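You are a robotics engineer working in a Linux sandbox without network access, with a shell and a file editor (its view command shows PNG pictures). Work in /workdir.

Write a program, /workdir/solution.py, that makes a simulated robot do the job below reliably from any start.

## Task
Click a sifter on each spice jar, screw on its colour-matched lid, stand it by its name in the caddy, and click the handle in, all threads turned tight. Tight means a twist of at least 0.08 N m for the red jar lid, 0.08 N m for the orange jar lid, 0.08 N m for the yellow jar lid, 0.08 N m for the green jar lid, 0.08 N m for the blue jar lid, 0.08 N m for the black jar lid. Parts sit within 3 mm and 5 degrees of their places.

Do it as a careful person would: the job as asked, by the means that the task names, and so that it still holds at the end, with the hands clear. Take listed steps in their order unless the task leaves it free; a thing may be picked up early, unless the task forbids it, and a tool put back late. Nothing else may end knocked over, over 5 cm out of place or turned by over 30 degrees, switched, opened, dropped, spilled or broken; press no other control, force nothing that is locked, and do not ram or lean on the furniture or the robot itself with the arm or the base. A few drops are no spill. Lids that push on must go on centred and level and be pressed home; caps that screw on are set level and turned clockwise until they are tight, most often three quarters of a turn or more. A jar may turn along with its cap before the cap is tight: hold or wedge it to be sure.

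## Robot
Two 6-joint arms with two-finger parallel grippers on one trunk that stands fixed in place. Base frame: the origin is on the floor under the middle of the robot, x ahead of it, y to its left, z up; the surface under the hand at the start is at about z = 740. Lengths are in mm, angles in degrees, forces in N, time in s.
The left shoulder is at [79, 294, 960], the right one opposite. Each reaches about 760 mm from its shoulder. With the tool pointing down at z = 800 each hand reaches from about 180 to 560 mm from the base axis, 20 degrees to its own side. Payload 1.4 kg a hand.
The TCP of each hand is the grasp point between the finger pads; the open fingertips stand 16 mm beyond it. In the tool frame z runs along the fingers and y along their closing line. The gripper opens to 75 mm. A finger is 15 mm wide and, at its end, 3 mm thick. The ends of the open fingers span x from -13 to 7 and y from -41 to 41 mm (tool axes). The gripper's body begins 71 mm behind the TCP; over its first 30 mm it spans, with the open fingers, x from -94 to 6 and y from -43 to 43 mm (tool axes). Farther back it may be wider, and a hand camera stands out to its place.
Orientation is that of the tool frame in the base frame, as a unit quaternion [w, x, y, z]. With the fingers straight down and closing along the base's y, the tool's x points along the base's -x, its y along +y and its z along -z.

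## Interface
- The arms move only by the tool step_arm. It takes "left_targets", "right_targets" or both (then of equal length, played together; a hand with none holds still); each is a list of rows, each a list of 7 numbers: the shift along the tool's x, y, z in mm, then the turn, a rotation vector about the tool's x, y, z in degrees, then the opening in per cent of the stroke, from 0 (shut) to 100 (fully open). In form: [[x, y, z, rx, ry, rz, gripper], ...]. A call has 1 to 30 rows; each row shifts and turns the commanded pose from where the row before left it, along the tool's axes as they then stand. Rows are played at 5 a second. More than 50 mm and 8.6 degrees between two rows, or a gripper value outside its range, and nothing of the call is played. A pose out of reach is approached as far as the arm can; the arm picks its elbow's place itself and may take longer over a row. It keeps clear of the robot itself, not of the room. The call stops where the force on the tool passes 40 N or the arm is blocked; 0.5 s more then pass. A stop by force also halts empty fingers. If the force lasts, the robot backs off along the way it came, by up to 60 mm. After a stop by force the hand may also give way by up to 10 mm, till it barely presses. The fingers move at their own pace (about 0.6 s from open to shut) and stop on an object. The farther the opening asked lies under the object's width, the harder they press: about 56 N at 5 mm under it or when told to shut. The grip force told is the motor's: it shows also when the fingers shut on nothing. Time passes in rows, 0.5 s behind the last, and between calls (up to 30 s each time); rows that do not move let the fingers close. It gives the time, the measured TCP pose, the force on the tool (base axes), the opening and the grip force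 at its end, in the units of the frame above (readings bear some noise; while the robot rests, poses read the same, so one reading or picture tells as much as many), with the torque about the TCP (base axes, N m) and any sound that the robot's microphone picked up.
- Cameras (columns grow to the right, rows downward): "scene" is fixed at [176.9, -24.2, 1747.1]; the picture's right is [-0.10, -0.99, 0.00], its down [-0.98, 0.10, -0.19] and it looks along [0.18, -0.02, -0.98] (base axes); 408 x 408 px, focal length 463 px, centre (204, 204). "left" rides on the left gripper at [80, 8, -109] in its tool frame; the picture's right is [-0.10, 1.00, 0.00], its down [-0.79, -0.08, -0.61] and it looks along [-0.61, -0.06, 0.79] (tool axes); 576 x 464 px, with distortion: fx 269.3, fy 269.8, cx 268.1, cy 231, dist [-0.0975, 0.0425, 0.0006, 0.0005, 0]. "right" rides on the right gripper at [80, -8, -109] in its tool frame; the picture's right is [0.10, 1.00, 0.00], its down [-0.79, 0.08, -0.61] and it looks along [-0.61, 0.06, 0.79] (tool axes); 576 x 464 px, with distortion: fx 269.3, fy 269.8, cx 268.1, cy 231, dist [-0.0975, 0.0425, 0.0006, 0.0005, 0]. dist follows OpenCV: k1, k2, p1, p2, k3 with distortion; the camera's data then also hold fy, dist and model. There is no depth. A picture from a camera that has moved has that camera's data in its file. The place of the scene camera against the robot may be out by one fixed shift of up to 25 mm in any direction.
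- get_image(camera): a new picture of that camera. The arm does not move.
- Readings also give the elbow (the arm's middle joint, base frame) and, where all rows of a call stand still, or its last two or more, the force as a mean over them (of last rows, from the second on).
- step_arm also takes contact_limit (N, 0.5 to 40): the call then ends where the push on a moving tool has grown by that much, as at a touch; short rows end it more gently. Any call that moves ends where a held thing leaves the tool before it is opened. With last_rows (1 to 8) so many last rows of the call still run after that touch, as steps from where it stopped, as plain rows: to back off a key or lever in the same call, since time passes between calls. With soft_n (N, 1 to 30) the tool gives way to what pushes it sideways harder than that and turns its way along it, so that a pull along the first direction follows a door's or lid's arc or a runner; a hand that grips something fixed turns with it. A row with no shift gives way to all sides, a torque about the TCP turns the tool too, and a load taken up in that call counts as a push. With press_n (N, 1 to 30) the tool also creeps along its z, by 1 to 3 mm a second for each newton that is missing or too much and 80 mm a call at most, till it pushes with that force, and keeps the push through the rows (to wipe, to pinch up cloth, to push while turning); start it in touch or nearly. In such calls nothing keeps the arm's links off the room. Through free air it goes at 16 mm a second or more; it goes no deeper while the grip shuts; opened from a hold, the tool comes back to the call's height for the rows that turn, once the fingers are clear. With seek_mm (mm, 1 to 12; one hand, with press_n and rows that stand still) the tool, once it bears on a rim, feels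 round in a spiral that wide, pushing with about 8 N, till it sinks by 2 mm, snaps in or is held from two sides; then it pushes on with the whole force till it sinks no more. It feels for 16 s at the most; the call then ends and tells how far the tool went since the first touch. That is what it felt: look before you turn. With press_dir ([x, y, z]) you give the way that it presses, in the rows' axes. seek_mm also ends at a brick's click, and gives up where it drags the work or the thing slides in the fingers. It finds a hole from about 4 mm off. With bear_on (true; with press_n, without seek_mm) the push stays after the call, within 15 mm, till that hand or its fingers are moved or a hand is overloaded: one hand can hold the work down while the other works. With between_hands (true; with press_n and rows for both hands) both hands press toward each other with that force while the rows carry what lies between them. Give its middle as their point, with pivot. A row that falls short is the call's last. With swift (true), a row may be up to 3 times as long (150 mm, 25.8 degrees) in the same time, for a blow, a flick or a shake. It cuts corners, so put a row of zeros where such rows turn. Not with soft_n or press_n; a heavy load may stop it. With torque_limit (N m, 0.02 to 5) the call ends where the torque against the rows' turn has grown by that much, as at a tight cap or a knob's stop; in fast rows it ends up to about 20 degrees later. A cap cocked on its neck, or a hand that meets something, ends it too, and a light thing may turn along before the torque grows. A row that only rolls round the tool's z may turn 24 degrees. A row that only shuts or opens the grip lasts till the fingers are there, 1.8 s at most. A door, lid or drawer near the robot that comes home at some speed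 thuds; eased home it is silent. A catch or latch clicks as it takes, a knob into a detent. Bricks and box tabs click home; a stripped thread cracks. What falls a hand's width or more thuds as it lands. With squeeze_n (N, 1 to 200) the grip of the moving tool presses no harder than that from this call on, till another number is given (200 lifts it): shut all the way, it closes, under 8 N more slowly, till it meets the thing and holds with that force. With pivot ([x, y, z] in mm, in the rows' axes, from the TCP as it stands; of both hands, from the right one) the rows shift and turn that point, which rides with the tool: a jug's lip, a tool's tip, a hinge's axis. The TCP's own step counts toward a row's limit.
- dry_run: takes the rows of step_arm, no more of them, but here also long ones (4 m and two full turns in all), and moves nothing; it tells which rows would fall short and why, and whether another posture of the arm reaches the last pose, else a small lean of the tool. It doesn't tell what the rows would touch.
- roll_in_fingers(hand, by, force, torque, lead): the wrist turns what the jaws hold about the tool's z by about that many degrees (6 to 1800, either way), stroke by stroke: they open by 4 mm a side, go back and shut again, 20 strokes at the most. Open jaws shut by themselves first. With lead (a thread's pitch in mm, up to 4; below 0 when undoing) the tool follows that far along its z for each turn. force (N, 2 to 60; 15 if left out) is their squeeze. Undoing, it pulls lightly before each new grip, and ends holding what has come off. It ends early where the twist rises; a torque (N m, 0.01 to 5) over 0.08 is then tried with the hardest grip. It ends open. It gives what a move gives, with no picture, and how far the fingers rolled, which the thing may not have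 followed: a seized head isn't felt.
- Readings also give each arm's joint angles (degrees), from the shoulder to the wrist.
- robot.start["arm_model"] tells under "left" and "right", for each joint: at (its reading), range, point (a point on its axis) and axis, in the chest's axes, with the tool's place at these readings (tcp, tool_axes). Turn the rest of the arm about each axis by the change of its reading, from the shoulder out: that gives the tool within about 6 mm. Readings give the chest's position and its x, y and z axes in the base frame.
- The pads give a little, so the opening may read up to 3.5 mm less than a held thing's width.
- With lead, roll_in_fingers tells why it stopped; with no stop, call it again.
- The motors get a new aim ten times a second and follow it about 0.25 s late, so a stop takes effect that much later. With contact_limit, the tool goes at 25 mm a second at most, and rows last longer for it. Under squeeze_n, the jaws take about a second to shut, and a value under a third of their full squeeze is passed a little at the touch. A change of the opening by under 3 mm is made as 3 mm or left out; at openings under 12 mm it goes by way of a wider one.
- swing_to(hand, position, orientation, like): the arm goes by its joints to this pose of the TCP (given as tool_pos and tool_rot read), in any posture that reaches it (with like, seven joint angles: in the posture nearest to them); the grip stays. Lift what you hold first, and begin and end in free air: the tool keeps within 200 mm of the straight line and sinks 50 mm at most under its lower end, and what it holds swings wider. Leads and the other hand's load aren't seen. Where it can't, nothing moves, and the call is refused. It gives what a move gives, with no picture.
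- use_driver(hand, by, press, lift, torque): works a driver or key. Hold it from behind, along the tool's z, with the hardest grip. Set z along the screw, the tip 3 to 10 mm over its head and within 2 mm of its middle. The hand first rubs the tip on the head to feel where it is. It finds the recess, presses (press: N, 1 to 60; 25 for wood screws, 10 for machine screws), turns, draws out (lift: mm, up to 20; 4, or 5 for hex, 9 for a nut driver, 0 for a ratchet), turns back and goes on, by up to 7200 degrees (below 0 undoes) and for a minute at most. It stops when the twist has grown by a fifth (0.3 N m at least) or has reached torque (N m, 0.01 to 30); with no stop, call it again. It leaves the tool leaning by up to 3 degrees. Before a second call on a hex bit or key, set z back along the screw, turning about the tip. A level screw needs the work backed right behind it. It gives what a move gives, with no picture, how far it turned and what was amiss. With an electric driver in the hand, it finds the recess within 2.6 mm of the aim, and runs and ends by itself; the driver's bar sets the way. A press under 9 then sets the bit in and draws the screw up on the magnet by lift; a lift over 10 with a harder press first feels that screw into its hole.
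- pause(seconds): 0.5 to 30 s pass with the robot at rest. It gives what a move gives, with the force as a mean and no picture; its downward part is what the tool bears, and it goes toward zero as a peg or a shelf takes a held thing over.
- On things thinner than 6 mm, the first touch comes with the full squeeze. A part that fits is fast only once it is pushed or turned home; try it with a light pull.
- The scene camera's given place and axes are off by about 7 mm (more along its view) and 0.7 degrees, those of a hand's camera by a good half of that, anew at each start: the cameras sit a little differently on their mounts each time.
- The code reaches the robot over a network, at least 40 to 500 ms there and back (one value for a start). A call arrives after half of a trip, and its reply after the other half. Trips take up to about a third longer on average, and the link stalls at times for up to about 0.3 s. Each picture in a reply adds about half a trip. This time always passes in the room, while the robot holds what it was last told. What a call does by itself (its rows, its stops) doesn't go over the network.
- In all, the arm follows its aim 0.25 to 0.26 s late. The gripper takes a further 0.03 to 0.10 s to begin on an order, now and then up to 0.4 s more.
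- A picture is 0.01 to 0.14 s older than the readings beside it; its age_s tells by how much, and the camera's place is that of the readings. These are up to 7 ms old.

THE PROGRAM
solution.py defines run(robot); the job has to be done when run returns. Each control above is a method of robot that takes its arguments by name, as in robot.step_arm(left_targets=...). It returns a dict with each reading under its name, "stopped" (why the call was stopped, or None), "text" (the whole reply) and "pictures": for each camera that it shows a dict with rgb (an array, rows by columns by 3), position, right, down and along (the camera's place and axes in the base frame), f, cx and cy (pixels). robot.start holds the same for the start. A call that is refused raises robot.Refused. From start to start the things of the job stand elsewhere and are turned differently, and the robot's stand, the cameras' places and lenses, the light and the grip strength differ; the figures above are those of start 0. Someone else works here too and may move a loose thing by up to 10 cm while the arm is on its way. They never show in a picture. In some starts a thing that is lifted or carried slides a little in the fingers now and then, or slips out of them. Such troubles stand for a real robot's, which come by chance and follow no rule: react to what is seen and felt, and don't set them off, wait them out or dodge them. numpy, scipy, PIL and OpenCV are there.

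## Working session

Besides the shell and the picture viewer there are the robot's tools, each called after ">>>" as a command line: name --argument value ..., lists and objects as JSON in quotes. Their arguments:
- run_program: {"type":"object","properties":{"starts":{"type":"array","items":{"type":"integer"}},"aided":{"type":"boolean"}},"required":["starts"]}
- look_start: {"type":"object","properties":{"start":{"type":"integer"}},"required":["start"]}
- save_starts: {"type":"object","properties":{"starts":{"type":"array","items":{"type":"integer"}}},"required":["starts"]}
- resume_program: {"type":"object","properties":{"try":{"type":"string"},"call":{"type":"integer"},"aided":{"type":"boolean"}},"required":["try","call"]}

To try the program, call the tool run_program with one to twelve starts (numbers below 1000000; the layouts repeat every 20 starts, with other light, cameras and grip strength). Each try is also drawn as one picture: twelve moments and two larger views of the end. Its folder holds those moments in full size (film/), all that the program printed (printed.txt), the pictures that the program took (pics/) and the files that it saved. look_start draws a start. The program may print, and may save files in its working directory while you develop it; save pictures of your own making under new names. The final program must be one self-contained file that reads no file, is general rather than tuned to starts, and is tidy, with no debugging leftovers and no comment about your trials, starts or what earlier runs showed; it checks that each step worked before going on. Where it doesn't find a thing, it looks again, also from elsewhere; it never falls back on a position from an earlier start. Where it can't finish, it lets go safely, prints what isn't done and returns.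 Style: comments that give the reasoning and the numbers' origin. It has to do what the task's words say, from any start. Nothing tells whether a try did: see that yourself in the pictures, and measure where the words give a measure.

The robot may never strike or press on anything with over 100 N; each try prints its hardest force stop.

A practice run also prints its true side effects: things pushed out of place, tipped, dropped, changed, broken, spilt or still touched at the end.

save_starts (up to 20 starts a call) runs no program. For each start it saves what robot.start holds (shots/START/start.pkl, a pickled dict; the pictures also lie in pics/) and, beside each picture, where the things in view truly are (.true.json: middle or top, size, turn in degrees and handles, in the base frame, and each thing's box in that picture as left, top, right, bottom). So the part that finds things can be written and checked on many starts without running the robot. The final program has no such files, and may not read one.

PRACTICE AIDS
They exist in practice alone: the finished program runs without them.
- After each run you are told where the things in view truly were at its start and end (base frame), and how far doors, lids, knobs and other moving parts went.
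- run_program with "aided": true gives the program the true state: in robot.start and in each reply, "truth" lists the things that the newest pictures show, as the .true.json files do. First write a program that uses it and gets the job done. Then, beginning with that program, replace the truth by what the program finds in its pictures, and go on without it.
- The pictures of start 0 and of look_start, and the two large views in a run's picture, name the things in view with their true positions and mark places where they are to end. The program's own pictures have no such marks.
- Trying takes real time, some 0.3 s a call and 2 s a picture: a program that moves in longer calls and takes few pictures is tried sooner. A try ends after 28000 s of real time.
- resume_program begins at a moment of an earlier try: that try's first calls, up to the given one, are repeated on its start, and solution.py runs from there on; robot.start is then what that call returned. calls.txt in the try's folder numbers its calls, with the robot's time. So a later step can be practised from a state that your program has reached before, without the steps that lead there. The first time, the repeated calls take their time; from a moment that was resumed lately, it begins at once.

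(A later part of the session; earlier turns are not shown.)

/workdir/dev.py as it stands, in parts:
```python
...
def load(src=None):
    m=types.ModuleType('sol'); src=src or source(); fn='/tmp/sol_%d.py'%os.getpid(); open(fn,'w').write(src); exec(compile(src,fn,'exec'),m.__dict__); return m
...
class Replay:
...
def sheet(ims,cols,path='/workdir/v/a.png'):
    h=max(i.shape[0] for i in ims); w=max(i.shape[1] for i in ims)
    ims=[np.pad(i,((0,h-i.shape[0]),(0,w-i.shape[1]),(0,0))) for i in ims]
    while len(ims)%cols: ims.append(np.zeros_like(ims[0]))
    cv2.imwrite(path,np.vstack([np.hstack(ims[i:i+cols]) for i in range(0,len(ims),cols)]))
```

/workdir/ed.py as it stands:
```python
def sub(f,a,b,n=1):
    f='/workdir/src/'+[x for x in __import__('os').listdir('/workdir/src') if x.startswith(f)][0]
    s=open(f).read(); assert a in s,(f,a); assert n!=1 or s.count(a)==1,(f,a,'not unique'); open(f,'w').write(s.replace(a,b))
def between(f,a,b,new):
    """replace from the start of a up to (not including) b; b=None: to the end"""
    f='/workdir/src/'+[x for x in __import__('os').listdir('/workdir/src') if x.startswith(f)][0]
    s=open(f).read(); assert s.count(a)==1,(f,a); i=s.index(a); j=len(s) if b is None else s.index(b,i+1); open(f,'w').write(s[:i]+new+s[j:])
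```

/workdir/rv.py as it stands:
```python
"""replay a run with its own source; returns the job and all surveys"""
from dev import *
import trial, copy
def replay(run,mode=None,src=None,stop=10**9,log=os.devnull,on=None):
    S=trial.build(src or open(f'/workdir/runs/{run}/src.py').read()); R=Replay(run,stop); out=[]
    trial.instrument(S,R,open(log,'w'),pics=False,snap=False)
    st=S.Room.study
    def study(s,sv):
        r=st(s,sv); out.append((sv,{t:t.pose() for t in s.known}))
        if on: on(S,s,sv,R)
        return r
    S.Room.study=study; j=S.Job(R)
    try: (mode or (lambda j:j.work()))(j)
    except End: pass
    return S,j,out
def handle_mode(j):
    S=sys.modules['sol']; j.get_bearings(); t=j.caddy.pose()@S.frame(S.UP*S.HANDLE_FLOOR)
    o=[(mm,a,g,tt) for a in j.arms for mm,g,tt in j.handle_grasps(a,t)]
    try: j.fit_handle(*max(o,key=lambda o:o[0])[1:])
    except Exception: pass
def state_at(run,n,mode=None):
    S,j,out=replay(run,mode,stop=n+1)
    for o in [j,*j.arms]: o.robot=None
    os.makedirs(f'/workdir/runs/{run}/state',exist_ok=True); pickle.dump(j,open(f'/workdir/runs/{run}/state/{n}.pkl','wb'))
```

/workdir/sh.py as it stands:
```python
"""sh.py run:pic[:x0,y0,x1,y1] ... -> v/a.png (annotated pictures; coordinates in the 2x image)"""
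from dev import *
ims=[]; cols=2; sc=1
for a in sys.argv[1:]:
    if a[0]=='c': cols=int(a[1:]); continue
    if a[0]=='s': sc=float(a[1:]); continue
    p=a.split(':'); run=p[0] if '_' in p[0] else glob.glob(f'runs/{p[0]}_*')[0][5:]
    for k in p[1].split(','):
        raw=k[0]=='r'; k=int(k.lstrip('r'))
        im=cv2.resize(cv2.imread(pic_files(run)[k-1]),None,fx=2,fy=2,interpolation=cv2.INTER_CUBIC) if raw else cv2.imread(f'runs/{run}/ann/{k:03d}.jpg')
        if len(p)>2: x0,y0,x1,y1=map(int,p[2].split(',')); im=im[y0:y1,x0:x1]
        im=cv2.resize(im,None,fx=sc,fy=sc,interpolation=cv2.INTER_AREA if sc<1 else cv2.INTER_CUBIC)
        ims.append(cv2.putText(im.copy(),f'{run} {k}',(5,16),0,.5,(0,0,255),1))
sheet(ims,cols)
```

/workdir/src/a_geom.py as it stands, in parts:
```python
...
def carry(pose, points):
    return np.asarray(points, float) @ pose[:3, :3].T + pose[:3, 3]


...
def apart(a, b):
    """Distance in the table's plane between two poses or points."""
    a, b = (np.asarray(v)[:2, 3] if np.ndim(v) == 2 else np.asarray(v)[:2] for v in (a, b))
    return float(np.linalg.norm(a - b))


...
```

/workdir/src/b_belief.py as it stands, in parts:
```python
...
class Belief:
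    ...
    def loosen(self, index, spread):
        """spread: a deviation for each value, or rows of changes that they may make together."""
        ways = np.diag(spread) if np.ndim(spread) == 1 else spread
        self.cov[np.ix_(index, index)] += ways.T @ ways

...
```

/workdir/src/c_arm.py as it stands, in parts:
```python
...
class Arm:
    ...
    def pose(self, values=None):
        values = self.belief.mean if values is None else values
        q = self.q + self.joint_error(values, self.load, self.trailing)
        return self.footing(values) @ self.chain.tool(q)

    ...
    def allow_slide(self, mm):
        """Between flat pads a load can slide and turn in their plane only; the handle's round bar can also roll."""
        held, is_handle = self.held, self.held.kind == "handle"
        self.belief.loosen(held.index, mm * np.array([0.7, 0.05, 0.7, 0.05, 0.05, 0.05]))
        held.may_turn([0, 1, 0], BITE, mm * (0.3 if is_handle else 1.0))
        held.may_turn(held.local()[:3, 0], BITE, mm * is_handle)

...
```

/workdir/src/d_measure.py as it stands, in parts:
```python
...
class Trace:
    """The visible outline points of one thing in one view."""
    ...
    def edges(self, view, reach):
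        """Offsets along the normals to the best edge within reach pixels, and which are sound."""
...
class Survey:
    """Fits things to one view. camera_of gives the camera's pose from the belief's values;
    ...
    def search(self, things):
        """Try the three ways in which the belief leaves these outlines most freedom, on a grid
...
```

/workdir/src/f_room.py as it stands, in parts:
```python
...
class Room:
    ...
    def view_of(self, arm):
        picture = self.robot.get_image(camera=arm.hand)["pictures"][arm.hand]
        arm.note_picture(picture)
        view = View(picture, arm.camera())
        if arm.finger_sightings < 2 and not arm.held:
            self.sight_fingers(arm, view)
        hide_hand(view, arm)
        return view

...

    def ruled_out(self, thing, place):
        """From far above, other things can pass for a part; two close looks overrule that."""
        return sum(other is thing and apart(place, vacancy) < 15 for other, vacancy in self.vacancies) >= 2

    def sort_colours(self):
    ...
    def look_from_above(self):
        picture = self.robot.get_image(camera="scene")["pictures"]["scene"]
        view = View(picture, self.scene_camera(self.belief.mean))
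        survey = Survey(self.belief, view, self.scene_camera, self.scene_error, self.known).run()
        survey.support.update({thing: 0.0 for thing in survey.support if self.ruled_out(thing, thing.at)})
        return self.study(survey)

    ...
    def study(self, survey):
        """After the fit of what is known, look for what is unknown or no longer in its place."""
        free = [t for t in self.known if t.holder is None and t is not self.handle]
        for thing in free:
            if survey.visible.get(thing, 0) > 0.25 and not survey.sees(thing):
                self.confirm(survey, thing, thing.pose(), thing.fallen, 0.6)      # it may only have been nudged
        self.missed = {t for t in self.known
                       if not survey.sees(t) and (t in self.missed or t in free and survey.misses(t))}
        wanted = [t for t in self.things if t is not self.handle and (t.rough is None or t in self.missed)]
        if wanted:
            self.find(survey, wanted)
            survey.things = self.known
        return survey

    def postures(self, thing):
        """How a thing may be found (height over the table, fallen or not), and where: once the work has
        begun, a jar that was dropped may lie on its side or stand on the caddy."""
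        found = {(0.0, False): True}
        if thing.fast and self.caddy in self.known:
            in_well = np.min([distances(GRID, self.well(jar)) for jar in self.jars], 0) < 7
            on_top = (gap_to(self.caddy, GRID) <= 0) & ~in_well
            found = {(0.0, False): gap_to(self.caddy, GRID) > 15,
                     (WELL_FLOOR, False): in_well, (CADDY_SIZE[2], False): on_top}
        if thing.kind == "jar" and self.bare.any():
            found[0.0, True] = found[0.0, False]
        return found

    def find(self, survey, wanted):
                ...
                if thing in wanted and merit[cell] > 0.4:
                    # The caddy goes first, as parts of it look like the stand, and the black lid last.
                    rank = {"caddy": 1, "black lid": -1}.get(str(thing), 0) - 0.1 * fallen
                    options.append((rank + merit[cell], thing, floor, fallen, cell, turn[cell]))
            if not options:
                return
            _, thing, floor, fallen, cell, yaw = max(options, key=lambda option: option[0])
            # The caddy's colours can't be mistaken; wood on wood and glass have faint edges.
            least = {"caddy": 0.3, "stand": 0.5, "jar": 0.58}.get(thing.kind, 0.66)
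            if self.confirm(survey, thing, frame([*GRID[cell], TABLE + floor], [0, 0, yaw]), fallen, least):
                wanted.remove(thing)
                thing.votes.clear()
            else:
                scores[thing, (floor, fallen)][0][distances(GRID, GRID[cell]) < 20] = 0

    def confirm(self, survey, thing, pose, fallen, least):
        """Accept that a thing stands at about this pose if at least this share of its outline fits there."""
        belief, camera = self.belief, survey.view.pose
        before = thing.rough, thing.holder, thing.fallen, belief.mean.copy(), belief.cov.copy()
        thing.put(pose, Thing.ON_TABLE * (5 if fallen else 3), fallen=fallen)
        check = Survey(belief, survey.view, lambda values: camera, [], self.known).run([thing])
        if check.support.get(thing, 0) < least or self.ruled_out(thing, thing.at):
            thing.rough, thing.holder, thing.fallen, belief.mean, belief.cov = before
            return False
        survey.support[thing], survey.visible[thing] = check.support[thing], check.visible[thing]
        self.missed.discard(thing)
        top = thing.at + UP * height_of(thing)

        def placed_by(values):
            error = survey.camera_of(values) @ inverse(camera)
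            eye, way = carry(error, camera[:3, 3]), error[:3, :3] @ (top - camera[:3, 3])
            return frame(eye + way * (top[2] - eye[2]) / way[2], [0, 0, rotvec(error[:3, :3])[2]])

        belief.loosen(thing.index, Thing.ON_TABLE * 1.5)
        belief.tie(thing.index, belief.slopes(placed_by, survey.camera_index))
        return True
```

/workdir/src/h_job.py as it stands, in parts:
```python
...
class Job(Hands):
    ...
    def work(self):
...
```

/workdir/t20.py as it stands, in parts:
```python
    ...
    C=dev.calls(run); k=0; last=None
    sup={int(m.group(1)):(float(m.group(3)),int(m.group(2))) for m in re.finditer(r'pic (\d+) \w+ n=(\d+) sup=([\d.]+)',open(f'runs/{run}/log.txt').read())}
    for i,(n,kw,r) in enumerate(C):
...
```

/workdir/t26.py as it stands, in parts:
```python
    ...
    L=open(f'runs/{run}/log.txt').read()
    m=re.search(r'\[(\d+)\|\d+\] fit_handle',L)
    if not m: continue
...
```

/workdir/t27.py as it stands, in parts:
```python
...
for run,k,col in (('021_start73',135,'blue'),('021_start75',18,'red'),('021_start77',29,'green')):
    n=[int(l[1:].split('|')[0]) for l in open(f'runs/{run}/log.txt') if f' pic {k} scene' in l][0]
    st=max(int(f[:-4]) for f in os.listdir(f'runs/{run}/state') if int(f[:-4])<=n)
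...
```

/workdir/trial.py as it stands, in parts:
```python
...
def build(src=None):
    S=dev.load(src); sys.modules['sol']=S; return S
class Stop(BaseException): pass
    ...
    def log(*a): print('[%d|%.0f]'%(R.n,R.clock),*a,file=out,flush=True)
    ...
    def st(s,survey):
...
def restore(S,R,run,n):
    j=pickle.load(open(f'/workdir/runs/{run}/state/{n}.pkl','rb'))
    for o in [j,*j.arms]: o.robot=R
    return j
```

```bash
cd /workdir && python - <<'E'
import glob,re,numpy as np
rows=[]
for f in sorted(glob.glob('runs/02[14]_*/log.txt')):
    L=open(f).read().split('\n')
    for a,b in zip(L,L[1:]):
        m=re.search(r'settled \[(.*?)\]',a)
        if m and ('clasped' in b or 'shut to' in b):
            v=np.array(list(map(float,m.group(1).split()))); rows.append((np.hypot(*v[:2]),v[2],f[5:16],a.split()[0],b[-60:]))
h=np.array([r[:2] for r in rows]); print(len(h),np.percentile(h[:,0],[50,90,99]),np.percentile(h[:,1],[1,10,50,90,99]))
for r in rows:
    if r[0]>2.8 or abs(r[1])>4: print('%.1f %.1f'%r[:2],*r[2:])
E
cat > t33.py <<'E'
"""handle support: old vs self-occluded, and a refit of its own"""
from rv import *
N=load()
def on(S,s,sv,R):
    h=s.handle
    if h not in s.known or sv.visible.get(h,0)<.2 or sv.camera_index is s.scene_error and R.k>3 and not isinstance(h.holder,S.Arm) and R.k%3: return
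    b=s.belief; keep=b.mean.copy(),b.cov.copy(); cam=sv.view.pose; N.Arm=S.Arm
    t=N.Trace(sv.view,h,sv.things)
    if len(t)<12: return
    o,ok=t.edges(sv.view,2); new=np.mean(ok&(abs(o)<.9)); p0=h.pose()
    if isinstance(h.holder,S.Arm): h.holder.allow_slide(4)
    else: b.loosen(h.index,S.LOOSE_IN_STAND*1.3)
    c=N.Survey(b,sv.view,lambda v:cam,[],s.known).run([h])
    d=[np.linalg.norm(S.carry(h.pose(),[0,0,z])-S.carry(p0,[0,0,z])) for z in (0,135)]
    print(R.run,R.k,'scene' if sv.camera_index is s.scene_error else 'hand','held' if isinstance(h.holder,S.Arm) else h.holder,'vis %.2f>%.2f sup %.2f>%.2f refit %.2f d %.1f %.1f'%(sv.visible[h],t.share,sv.support[h],new,c.support.get(h,-1),*d),flush=True)
    b.mean,b.cov=keep
for run in sys.argv[1:]:
    S=trial.build(open(f'runs/{run}/src.py').read())
    L=open(f'runs/{run}/log.txt').read(); import re
    m=re.search(r'\[(\d+)\|\d+\] fit_handle',L)
    if not m: continue
    n=int(m.group(1)); S.print=lambda *a:None
    R=Replay(run); R.n=n; R.kk=sum(c[0]=='get_image' for c in R.c[:n+1])-1
    j=trial.restore(S,R,run,n); st=S.Room.study
    def study(s,sv):
        r=st(s,sv); R.k=R.pics; on(S,s,sv,R); return r
    S.Room.study=study
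    try: j.work()
    except End: pass
E
(OMP_NUM_THREADS=1 python t33.py 021_start7{2,3,4,6,8} > v/h1.txt 2>&1 & OMP_NUM_THREADS=1 python t33.py 021_start{79,80,81,82,83} > v/h2.txt 2>&1; wait); cat v/h1.txt v/h2.txt | awk '{c[$1]++; if (c[$1]<=9) print}' | cut -c10-
```

```text
582 [0.70710678 1.21655251 3.31438948] [-2.5   -1.3   -0.1    1.1    2.019]
3.3 -1.2 021_start75 [218|425] [220|428]   clasped w=44.4 local [ 0.3 -0.  19.7]
3.8 -0.7 021_start75 [235|456] [237|459]   clasped w=44.8 local [ 5.4 -0.  19.6]
3.1 0.8 021_start75 [363|712] [365|715]   clasped w=44.4 local [ 2.1 -0.  21.7]
3.3 1.1 021_start75 [787|1639] [789|1642]   clasped w=45.0 local [57.6 -0.  55.8]
2.8 -2.4 021_start76 [29|75] [31|78]   clasped w=44.1 local [-2.9 -0.  53.6]
3.0 2.0 021_start80 [388|751] [390|754]   clasped w=44.8 local [ 1.5 -0.  22.7]
6.1 -1.0 021_start81 [615|1258] [617|1261]   clasped w=44.8 local [45.2 -0.  65.3]
3.2 2.0 021_start83 [384|727] [386|729]   clasped w=44.4 local [-1.9  0.  23. ]
3.3 2.1 021_start83 [453|853] [455|856]   clasped w=44.7 local [ 2.6 -0.  23.2]
3.8 -2.2 024_start1/ [144|296] [146|298]   clasped w=45.1 local [-78.1  -0.    5.9]
5.2 8.7 024_start5/ [175|352] [177|355]   clasped w=43.5 local [-44.7  -0.   16.1]
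5.1 11.3 024_start5/ [260|553] [262|555]   clasped w=16.8 local [ 38.4 110.9  76.3]
 (most recent call last):
workdir/t33.py", line 28, in <module>
j.work()
~~~~~~^^
tmp/sol_9631.py", line 2179, in work
)
^
tmp/sol_9631.py", line 2113, in <lambda>
 lambda: self.fit_handle(*max(options, key=lambda option: option[0])[1:])
         ~~~~~~~~~~~~~~~^^^^^^^^^^^^^^^^^^^^^^^^^^^^^^^^^^^^^^^^^^^^^^^^^
tmp/sol_9631.py", line 1926, in fit_handle
close_in(arm, handle, lambda: handle.pose() @ grip, -45 * (handle.pose() @ grip)[:3, 2],
~~~~~~~~^^^^^^^^^^^^^^^^^^^^^^^^^^^^^^^^^^^^^^^^^^^^^^^^^^^^^^^^^^^^^^^^^^^^^^^^^^^^^^^^
         width_of(handle) + 2 * SPARE)
         ^^^^^^^^^^^^^^^^^^^^^^^^^^^^^
tmp/sol_9631.py", line 1756, in close_in
approach(arm, thing, goal, offset)
~~~~~~~~^^^^^^^^^^^^^^^^^^^^^^^^^^
tmp/sol_9631.py", line 1712, in approach
expect(arm, thing)
~~~~~~^^^^^^^^^^^^
tmp/sol_9631.py", line 1696, in expect
y = self.look_at_load(arm) if arm.held else self.look(arm)
                                            ~~~~~~~~~^^^^^
tmp/sol_9631.py", line 1252, in look
y = self.study(Survey(self.belief, view, arm.camera, np.r_[arm.index, arm.mount], self.known))
workdir/t33.py", line 26, in study
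s,sv); R.k=R.pics; on(S,s,sv,R); return r
                   ~~^^^^^^^^^^
race(sv.view,h,sv.things)
Error: 'Thing' object has no attribute 'fallen'
 (most recent call last):
j.work()
~~~~~~^^
)
^
 lambda: self.fit_handle(*max(options, key=lambda option: option[0])[1:])
         ~~~~~~~~~~~~~~~^^^^^^^^^^^^^^^^^^^^^^^^^^^^^^^^^^^^^^^^^^^^^^^^^
close_in(arm, handle, lambda: handle.pose() @ grip, -45 * (handle.pose() @ grip)[:3, 2],
~~~~~~~~^^^^^^^^^^^^^^^^^^^^^^^^^^^^^^^^^^^^^^^^^^^^^^^^^^^^^^^^^^^^^^^^^^^^^^^^^^^^^^^^
         width_of(handle) + 2 * SPARE)
         ^^^^^^^^^^^^^^^^^^^^^^^^^^^^^
approach(arm, thing, goal, offset)
~~~~~~~~^^^^^^^^^^^^^^^^^^^^^^^^^^
expect(arm, thing)
~~~~~~^^^^^^^^^^^^
y = self.look_at_load(arm) if arm.held else self.look(arm)
                                            ~~~~~~~~~^^^^^
y = self.study(Survey(self.belief, view, arm.camera, np.r_[arm.index, arm.mount], self.known))
s,sv); R.k=R.pics; on(S,s,sv,R); return r
                   ~~^^^^^^^^^^
race(sv.view,h,sv.things)
Error: 'Thing' object has no attribute 'fallen'
```

```bash
cd /workdir && sed -i 's/    R=Replay(run); R.n=n;/    S.Thing.fallen=False; R=Replay(run); R.n=n;/' t33.py && (OMP_NUM_THREADS=1 python t33.py 021_start7{2,3,4,6,8} > v/h1.txt 2>&1 & OMP_NUM_THREADS=1 python t33.py 021_start{79,80,81,82,83} > v/h2.txt 2>&1; wait); cat v/h1.txt v/h2.txt | awk '{c[$1]++; if (c[$1]<=8) print}' | cut -c10- | head -80
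```

```text
72 127 hand stand vis 0.81>0.81 sup 0.85>0.86 refit 0.85 d 0.1 0.2
 (most recent call last):
workdir/t33.py", line 28, in <module>
j.work()
~~~~~~^^
tmp/sol_9652.py", line 2179, in work
)
^
tmp/sol_9652.py", line 2113, in <lambda>
 lambda: self.fit_handle(*max(options, key=lambda option: option[0])[1:])
         ~~~~~~~~~~~~~~~^^^^^^^^^^^^^^^^^^^^^^^^^^^^^^^^^^^^^^^^^^^^^^^^^
tmp/sol_9652.py", line 1932, in fit_handle
insert(arm, lambda z: self.handle_pose(caddy, seat, z), caddy, CADDY_SIZE[2], HANDLE_RESTS)
~~~~~~^^^^^^^^^^^^^^^^^^^^^^^^^^^^^^^^^^^^^^^^^^^^^^^^^^^^^^^^^^^^^^^^^^^^^^^^^^^^^^^^^^^^^
tmp/sol_9652.py", line 1793, in insert
approach(arm, seat, lambda: goal(depth), UP * (mouth + 20 - depth))
~~~~~~~~^^^^^^^^^^^^^^^^^^^^^^^^^^^^^^^^^^^^^^^^^^^^^^^^^^^^^^^^^^^
tmp/sol_9652.py", line 1712, in approach
expect(arm, thing)
~~~~~~^^^^^^^^^^^^
tmp/sol_9652.py", line 1696, in expect
y = self.look_at_load(arm) if arm.held else self.look(arm)
    ~~~~~~~~~~~~~~~~~^^^^^
tmp/sol_9652.py", line 1688, in look_at_load
y = self.look(arm)
y = self.study(Survey(self.belief, view, arm.camera, np.r_[arm.index, arm.mount], self.known))
s,sv); R.k=R.pics; on(S,s,sv,R); return r
                   ~~^^^^^^^^^^
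instance(h.holder,S.Arm): h.holder.allow_slide(4)
                          ^^^^^^^^^^^^^^^^^^^^
Error: 'Arm' object has no attribute 'allow_slide'
79 159 hand stand vis 0.81>0.81 sup 0.77>0.76 refit 0.80 d 0.5 0.2
 (most recent call last):
j.work()
~~~~~~^^
)
^
 lambda: self.fit_handle(*max(options, key=lambda option: option[0])[1:])
         ~~~~~~~~~~~~~~~^^^^^^^^^^^^^^^^^^^^^^^^^^^^^^^^^^^^^^^^^^^^^^^^^
insert(arm, lambda z: self.handle_pose(caddy, seat, z), caddy, CADDY_SIZE[2], HANDLE_RESTS)
~~~~~~^^^^^^^^^^^^^^^^^^^^^^^^^^^^^^^^^^^^^^^^^^^^^^^^^^^^^^^^^^^^^^^^^^^^^^^^^^^^^^^^^^^^^
approach(arm, seat, lambda: goal(depth), UP * (mouth + 20 - depth))
~~~~~~~~^^^^^^^^^^^^^^^^^^^^^^^^^^^^^^^^^^^^^^^^^^^^^^^^^^^^^^^^^^^
expect(arm, thing)
~~~~~~^^^^^^^^^^^^
y = self.look_at_load(arm) if arm.held else self.look(arm)
    ~~~~~~~~~~~~~~~~~^^^^^
y = self.look(arm)
y = self.study(Survey(self.belief, view, arm.camera, np.r_[arm.index, arm.mount], self.known))
s,sv); R.k=R.pics; on(S,s,sv,R); return r
                   ~~^^^^^^^^^^
instance(h.holder,S.Arm): h.holder.allow_slide(4)
                          ^^^^^^^^^^^^^^^^^^^^
Error: 'Arm' object has no attribute 'allow_slide'
```

```bash
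cd /workdir && sed -i 's/h.holder.allow_slide(4)/ALLOW(h.holder,4)/; s/^N=load()/N=load(); ALLOW=N.Arm.allow_slide/' t33.py && (OMP_NUM_THREADS=1 python t33.py 021_start7{2,3,4,6,8} > v/h1.txt 2>&1 & OMP_NUM_THREADS=1 python t33.py 021_start{79,80,81,82,83} > v/h2.txt 2>&1; wait); cat v/h1.txt v/h2.txt | grep "^021" | awk '{c[$1]++; if (c[$1]<=8) print}' | cut -c10- | head -80; tail -n1 v/h1.txt v/h2.txt
```

```text
72 127 hand stand vis 0.81>0.81 sup 0.85>0.86 refit 0.85 d 0.1 0.2
72 128 hand held vis 0.76>0.68 sup 0.81>0.90 refit 0.90 d 0.5 0.1
72 129 hand held vis 0.76>0.68 sup 0.72>0.77 refit 0.77 d 1.9 0.8
72 130 hand held vis 0.76>0.68 sup 0.65>0.72 refit 0.69 d 2.9 1.2
72 131 hand held vis 0.72>0.65 sup 0.19>0.15 refit 0.61 d 6.0 0.6
72 132 hand held vis 0.64>0.61 sup 0.60>0.62 refit 0.60 d 0.6 0.3
72 133 hand held vis 0.71>0.65 sup 0.27>0.24 refit 0.58 d 8.4 1.6
72 134 hand held vis 0.56>0.56 sup 0.64>0.64 refit 0.64 d 2.7 1.4
74 159 hand stand vis 0.81>0.81 sup 0.83>0.83 refit 0.82 d 0.1 0.4
74 160 hand held vis 0.83>0.75 sup 0.84>0.91 refit 0.92 d 1.5 0.9
74 161 hand held vis 0.82>0.74 sup 0.74>0.82 refit 0.77 d 4.2 1.3
74 162 hand held vis 0.68>0.68 sup 0.76>0.76 refit 0.79 d 4.6 2.0
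74 163 hand caddy vis 0.55>0.55 sup 0.88>0.88 refit 0.89 d 0.2 0.2
76 154 hand stand vis 0.81>0.65 sup 0.62>0.75 refit 0.72 d 0.4 0.6
76 155 hand held vis 0.80>0.64 sup 0.65>0.73 refit 0.68 d 0.4 1.0
76 156 hand held vis 0.80>0.65 sup 0.51>0.59 refit 0.58 d 1.1 0.7
76 157 hand held vis 0.80>0.65 sup 0.46>0.51 refit 0.49 d 3.4 0.7
76 158 hand held vis 0.81>0.65 sup 0.52>0.50 refit 0.54 d 2.9 0.9
76 159 hand held vis 0.81>0.65 sup 0.50>0.54 refit 0.62 d 2.6 1.2
76 160 hand held vis 0.81>0.64 sup 0.51>0.57 refit 0.54 d 0.6 0.2
76 161 hand held vis 0.82>0.65 sup 0.51>0.54 refit 0.53 d 0.5 0.5
78 149 hand stand vis 0.81>0.62 sup 0.61>0.78 refit 0.89 d 0.5 0.6
78 150 hand held vis 0.81>0.51 sup 0.57>0.83 refit 0.83 d 0.3 1.4
78 151 scene held vis 1.00>0.89 sup 0.67>0.75 refit 0.73 d 2.8 0.6
78 152 hand held vis 0.83>0.51 sup 0.67>1.00 refit 0.98 d 1.0 0.7
78 153 hand held vis 0.83>0.52 sup 0.70>0.93 refit 0.94 d 2.2 0.5
78 154 hand held vis 0.83>0.52 sup 0.63>0.85 refit 0.85 d 0.9 0.8
78 155 hand stand vis 0.81>0.71 sup 0.23>0.22 refit 0.45 d 1.8 4.4
78 156 scene stand vis 0.82>0.82 sup 0.67>0.76 refit 0.98 d 0.8 3.7
79 159 hand stand vis 0.81>0.81 sup 0.77>0.76 refit 0.80 d 0.5 0.2
79 160 hand held vis 0.75>0.67 sup 0.79>0.89 refit 0.87 d 0.3 0.3
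79 161 hand held vis 0.75>0.67 sup 0.64>0.73 refit 0.73 d 0.5 0.3
79 162 hand held vis 0.66>0.62 sup 0.55>0.58 refit 0.60 d 1.0 0.4
79 163 hand held vis 0.65>0.62 sup 0.15>0.09 refit 0.59 d 13.1 1.8
79 164 hand held vis 0.54>0.54 sup 0.55>0.55 refit 0.55 d 0.7 0.2
79 165 hand caddy vis 0.60>0.60 sup 0.74>0.74 refit 0.75 d 0.2 0.2
80 136 hand stand vis 0.81>0.78 sup 0.61>0.59 refit 0.62 d 0.5 0.6
80 137 hand held vis 0.69>0.62 sup 0.62>0.69 refit 0.73 d 1.9 1.7
80 138 hand held vis 0.71>0.62 sup 0.45>0.51 refit 0.47 d 3.6 1.0
80 139 hand held vis 0.71>0.62 sup 0.43>0.48 refit 0.51 d 4.3 0.4
80 140 hand held vis 0.72>0.63 sup 0.44>0.45 refit 0.48 d 4.3 1.0
80 141 hand held vis 0.73>0.63 sup 0.62>0.70 refit 0.70 d 0.9 0.9
80 142 hand held vis 0.72>0.63 sup 0.60>0.65 refit 0.65 d 1.6 0.4
80 143 hand held vis 0.71>0.62 sup 0.53>0.65 refit 0.65 d 1.7 1.2
81 169 hand stand vis 0.81>0.81 sup 0.93>0.92 refit 0.91 d 0.2 1.0
81 170 hand held vis 0.82>0.74 sup 0.88>0.95 refit 0.95 d 1.3 0.7
81 171 hand held vis 0.81>0.73 sup 0.80>0.88 refit 0.87 d 3.0 1.2
81 172 hand held vis 0.72>0.67 sup 0.84>0.89 refit 0.89 d 2.5 1.1
81 173 hand caddy vis 0.64>0.64 sup 0.82>0.82 refit 0.84 d 0.2 0.1
81 174 scene caddy vis 0.75>0.73 sup 0.83>0.86 refit 0.91 d 0.4 1.0
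82 132 hand stand vis 0.81>0.78 sup 0.88>0.89 refit 0.90 d 0.3 0.5
82 133 hand held vis 0.69>0.60 sup 0.68>0.77 refit 0.75 d 0.3 0.5
82 134 hand held vis 0.70>0.61 sup 0.67>0.76 refit 0.73 d 0.6 0.8
82 135 hand held vis 0.70>0.61 sup 0.67>0.76 refit 0.71 d 1.4 0.7
82 136 hand caddy vis 0.79>0.76 sup 0.83>0.87 refit 0.86 d 0.9 1.2
83 144 hand stand vis 0.81>0.79 sup 0.86>0.88 refit 0.85 d 0.5 0.3
83 145 hand held vis 0.76>0.68 sup 0.72>0.77 refit 0.79 d 1.2 0.6
83 146 hand held vis 0.76>0.68 sup 0.49>0.54 refit 0.43 d 4.1 1.3
83 147 hand held vis 0.76>0.68 sup 0.42>0.49 refit 0.45 d 1.5 0.1
83 148 hand held vis 0.76>0.68 sup 0.47>0.52 refit 0.54 d 2.8 0.6
83 149 hand held vis 0.76>0.68 sup 0.72>0.80 refit 0.80 d 0.8 0.6
83 150 hand held vis 0.76>0.68 sup 0.78>0.86 refit 0.83 d 1.0 0.2
83 151 hand held vis 0.76>0.68 sup 0.78>0.87 refit 0.87 d 0.7 0.2
==> v/h1.txt <==
021_start78 181 hand caddy vis 0.60>0.60 sup 0.82>0.82 refit 0.82 d 0.5 0.1

==> v/h2.txt <==
021_start83 169 hand caddy vis 0.54>0.54 sup 0.84>0.84 refit 0.84 d 0.3 0.2
```

```bash
cd /workdir && grep -n "FALLEN\|PRINT\|MISSED\|lay_\|shift" runs/024_start1/log.txt | cut -c1-170 | head -50
```

```text
28:[47|95] shift blue jar [ 372. -216.  740.] 
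37:[62|120] shift blue lid [288. -60. 740.] 
80:[122|248] lay_anew blue jar R -45 126.0 [ 466.  -433.7  767.3]
86:[130|262] lay_down R [ 466.  -433.7  767.3]
88:[137|284]   pic 33 scene n=19 sup=0.97 MOVED blue jar[-39.3  -9.4  -0. ] FALLEN blue jar 0.96@-163 cpu 0.6
90:[137|284] lay_anew blue jar R -90 196 [ 291.  -346.9  770.2]
92:[139|288]   pic 34 right n=2 sup=0.91 dhand [ 0.1  1.  -0. ] FALLEN blue jar 0.90@-163 cpu 0.0
93:[141|290]   pic 35 right n=2 sup=0.93 dhand [ 0.2  0.4 -0.1] FALLEN blue jar 0.88@-163 cpu 0.0
96:[146|298] lay_down R [ 291.  -346.9  770.2]
98:[153|318]   pic 36 scene n=19 sup=0.97 MOVED blue jar[ -0.1 -36.4  -0. ] FALLEN blue jar 0.88@-90 cpu 0.6
100:[153|318] lay_anew orange jar R 55 -29.4 [ 505.9 -299.7  769.6]
102:[155|323]   pic 37 right n=3 sup=0.98 dhand [-0.  -0.1 -0.2] FALLEN blue jar -1.00@-90 cpu 0.0
103:[157|325]   pic 38 right n=3 sup=0.87 dhand [0.1 0.5 0. ] FALLEN blue jar -1.00@-90 cpu 0.0
106:[160|330] lay_down R [ 505.9 -299.7  769.6]
108:[167|348]   pic 39 scene n=19 sup=0.96 MOVED orange jar[ 10.1 -37.9   0. ] FALLEN blue jar 0.91@-90,orange jar 0.94@-77 cpu 0.3
110:[167|348] lay_anew orange jar R -90 180 [ 415.  -340.2  770.2]
112:[170|357]   pic 40 right n=5 sup=0.93 dhand [-0.4  0.3 -0.2] FALLEN blue jar 0.74@-90,orange jar 0.96@-77 cpu 0.0
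113:[172|359]   pic 41 right n=4 sup=0.97 dhand [-0.1  0.7 -0.3] FALLEN blue jar 0.70@-90,orange jar 0.95@-77 cpu 0.0
116:[175|364] lay_down R [ 415.  -340.2  770.2]
119:[182|385]   pic 42 scene n=19 sup=0.96 MOVED orange jar[-7.9 39.6  0. ] FALLEN blue jar 0.86@-90,orange jar 0.96@109 cpu 0.3
121:[182|385] shift blue jar [ 312. -324.  740.] 
123:[184|389]   pic 43 right n=2 sup=0.80 dhand [ 0.8 -0.2  0.1] FALLEN blue jar 0.68@-90,orange jar 0.92@109 cpu 0.0
124:[186|391]   pic 44 right n=2 sup=0.92 dhand [ 0.1  0.1 -0. ] FALLEN blue jar 0.91@-90,orange jar 0.92@109 cpu 0.0
128:[192|405]   pic 45 right n=3 sup=0.88 dhand [-0.   0.4 -0.1] held 0.83 d[-0.3  0.4 -0.1 -0.2  0.1  0.3] FALLEN orange jar 0.88@109 cpu 0.0
129:[196|411]   pic 46 right n=3 sup=0.89 dhand [-0.2 -0.  -0.4] FALLEN orange jar 0.89@109 cpu 0.0
131:[196|411] shift orange jar [ 264. -240.  740.] 
133:[198|414]   pic 47 right n=3 sup=0.93 dhand [ 0.7  0.3 -0.4] FALLEN orange jar 0.88@109 cpu 0.0
134:[200|417]   pic 48 right n=1 sup=0.88 dhand [-0.4  0.   0.1] FALLEN orange jar 0.88@109 cpu 0.0
167:[253|525]   pic 59 left n=10 sup=0.91 dhand [ 0.   0.1 -0.4] held 0.72 d[-0.1 -0.  -0.1  0.   0.1 -0. ] MISSED red jar cpu 0.3
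168:[255|529]   pic 60 left n=5 sup=0.67 dhand [0.4 0.1 0.1] held 0.67 d[ 0.1  0.2  0.  -0.1  0.1  0.1] MISSED red jar cpu 0.2
169:[257|533]   pic 61 left n=5 sup=0.73 dhand [-0.2 -1.1 -0.1] held 0.68 d[ 0.1 -0.1 -0.1  0.1  0.1 -0.1] MISSED red jar cpu 0.2
176:[270|558]   pic 62 scene n=19 sup=0.96 MOVED red jar[83.8 -3.6  0. ] FALLEN red jar 0.58@-166 cpu 0.7
178:[273|569]   pic 63 left n=5 sup=0.85 dhand [-0.   0.5 -0.2] FALLEN red jar 0.29@-166 MISSED red jar cpu 0.6
182:[279|581]   pic 64 left n=5 sup=0.81 dhand [-0.1 -0.3  0. ] held 0.80 d[ 0.1 -0.6 -0.2  0.4 -0.  -0.3] FALLEN red jar 0.19@-166 MISSED red jar cpu 0.8
183:[281|586]   pic 65 left n=4 sup=0.81 dhand [0.7 1.1 0.4] held 0.69 d[ 0.1  0.1 -0.  -0.   0.   0.1] FALLEN red jar 0.32@-166 MISSED red jar cpu 0.2
184:[283|589]   pic 66 left n=4 sup=0.78 dhand [-0.   0.  -0.6] held 0.71 d[-0.  -0.3 -0.1  0.1 -0.  -0.1] FALLEN red jar 0.25@-166 MISSED red jar cpu 0.2
191:[294|607]   pic 67 left n=3 sup=0.87 dhand [-0.2 -0.3 -0.6] FALLEN red jar -1.00@-166 MISSED red jar cpu 0.3
193:[296|614]   pic 68 scene n=19 sup=0.96 FALLEN red jar 0.00@-167 MISSED red jar cpu 1.0
194:[296|614] PRINT handle True
```

```bash
cd /workdir && python sh.py c2 s0.75 024_start1:59,62,63,68; sed -n 160,167p runs/024_start1/log.txt | cut -c1-150
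```

```text
[246|509]   settled [-0.6  0.6  0.9] rot [-0.   0.5  0.3]
[247|512]   sank [0.3 0.4 2.1] z=23.3
[248|515]   sank [0.6 0.2 0.2] z=9.4
[249|516]   bear F=8 miss [2.5 0.9 0.7] z=10.0 hd=-51 ft [ 0.4 -0.8  9.7] tq=0.010 w=16.7 
[250|517]   bear F=0 miss [ 0.2  1.6 -0.5] z=9.5 hd=-51 ft [-1.3  0.9 -0.9] tq=0.000 w=16.7 
[251|520] put_back L
[251|520] insert L  stand 22.0 4.0
[253|525]   pic 59 left n=10 sup=0.91 dhand [ 0.   0.1 -0.4] held 0.72 d[-0.1 -0.  -0.1  0.   0.1 -0. ] MISSED red jar cpu 0.3
```

View /workdir/v/a.png

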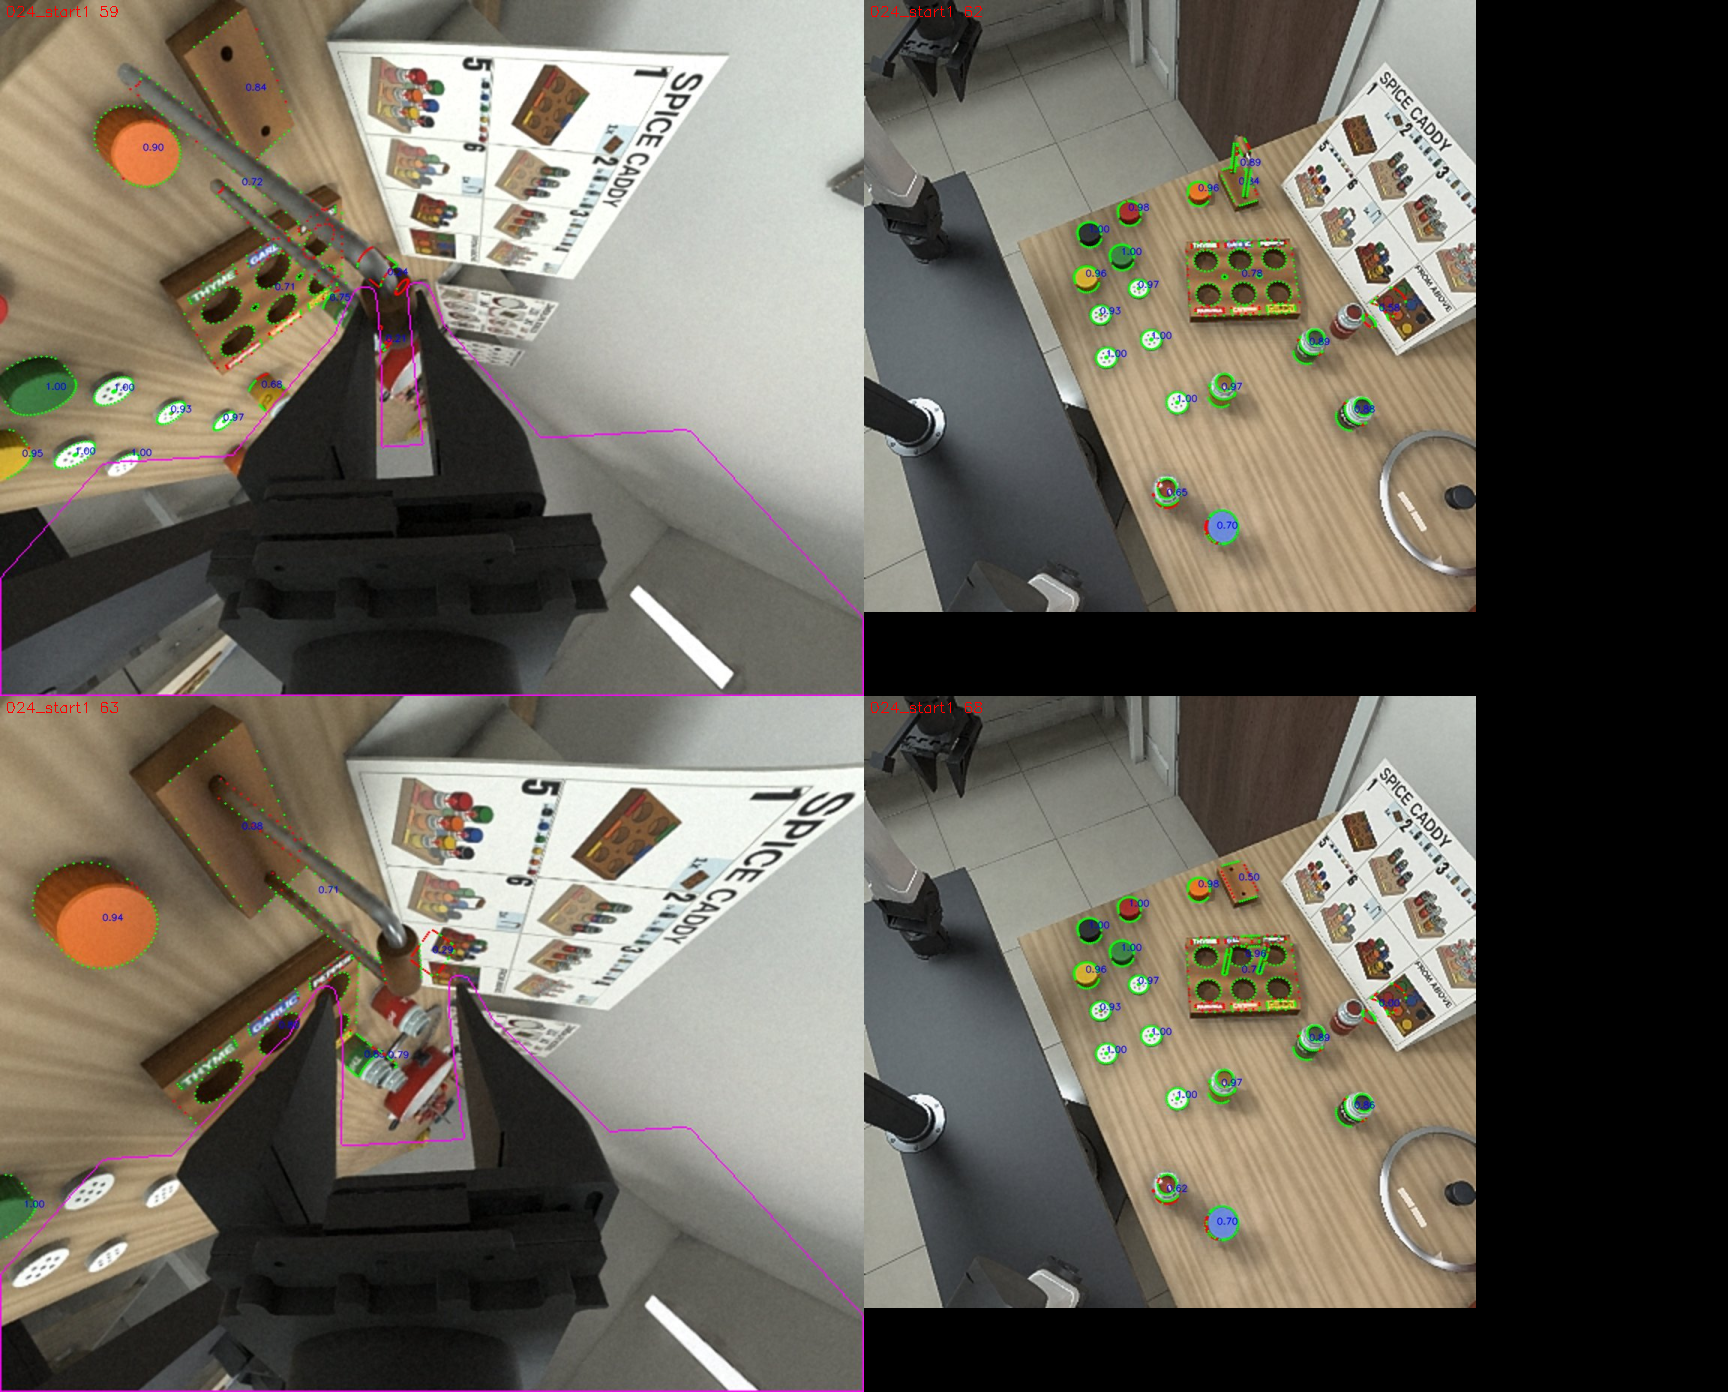

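```bash
cd /workdir && python - <<'E'
from ed import *
sub('f_','''    def ruled_out(self, thing, place):
        """From far above, other things can pass for a part; two close looks overrule that."""
        return sum(other is thing and apart(place, vacancy) < 15 for other, vacancy in self.vacancies) >= 2
''','''    def ruled_out(self, survey, thing):
        """From far above, other things can pass for a part; two close looks overrule that."""
        return (survey.camera_index is self.scene_error
                and sum(other is thing and apart(thing.at, place) < 15 for other, place in self.vacancies) >= 2)
''')
sub('f_',"if self.ruled_out(thing, thing.at)})","if self.ruled_out(survey, thing)})")
sub('f_',"or self.ruled_out(thing, thing.at):","or self.ruled_out(survey, thing):")
sub('f_','''least = {"caddy": 0.3, "stand": 0.5, "jar": 0.58}.get(thing.kind, 0.66)''','''least = 0.68 if fallen else {"caddy": 0.3, "stand": 0.5, "jar": 0.58}.get(thing.kind, 0.66)''')
sub('f_','''        self.missed = {t for t in self.known
''','''        if self.handle.holder in (self.stand, self.caddy) and 0 < survey.support.get(self.handle, 0) < 0.6:
            self.find_lean(survey)
        self.missed = {t for t in self.known
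''')
sub('f_','''    def postures(self, thing):''','''    def find_lean(self, survey):
        """The handle may have tipped the other way in its holes, by up to 5 degrees: search for it by itself."""
        belief, camera, handle = self.belief, survey.view.pose, self.handle
        before = belief.mean.copy(), belief.cov.copy()
        belief.loosen(handle.index, 1.5 * LOOSE_IN_STAND)
        check = Survey(belief, survey.view, lambda values: camera, [], self.known).run([handle])
        if check.support.get(handle, 0) > survey.support[handle] + 0.1:
            survey.support[handle] = check.support[handle]
        else:
            belief.mean, belief.cov = before

    def postures(self, thing):''')
E
cat > t34.py <<'E'
"""crop of the leg ends in the last picture before the first tap"""
from dev import *
import re
ims=[]
for run in sys.argv[1:]:
    L=open(f'runs/{run}/log.txt').read().split('\n'); on=False; k=None
    for l in L:
        if 'insert' in l and 'caddy' in l and ' 9' in l[-4:]: on=True
        if on:
            m=re.search(r'pic (\d+)',l)
            if m: k=int(m.group(1))
            if 'sank' in l or 'bear' in l: break
    if k is None: continue
    im=cv2.imread(f'runs/{run}/ann/{k:03d}.jpg')[:600]
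    ims.append(cv2.putText(cv2.resize(im,None,fx=.75,fy=.75,interpolation=cv2.INTER_AREA),f'{run} {k}',(5,16),0,.5,(0,0,255),1))
sheet(ims,2)
E
python t34.py 024_start{0,1,2,3,4,17}
```

```text
(no output)
```

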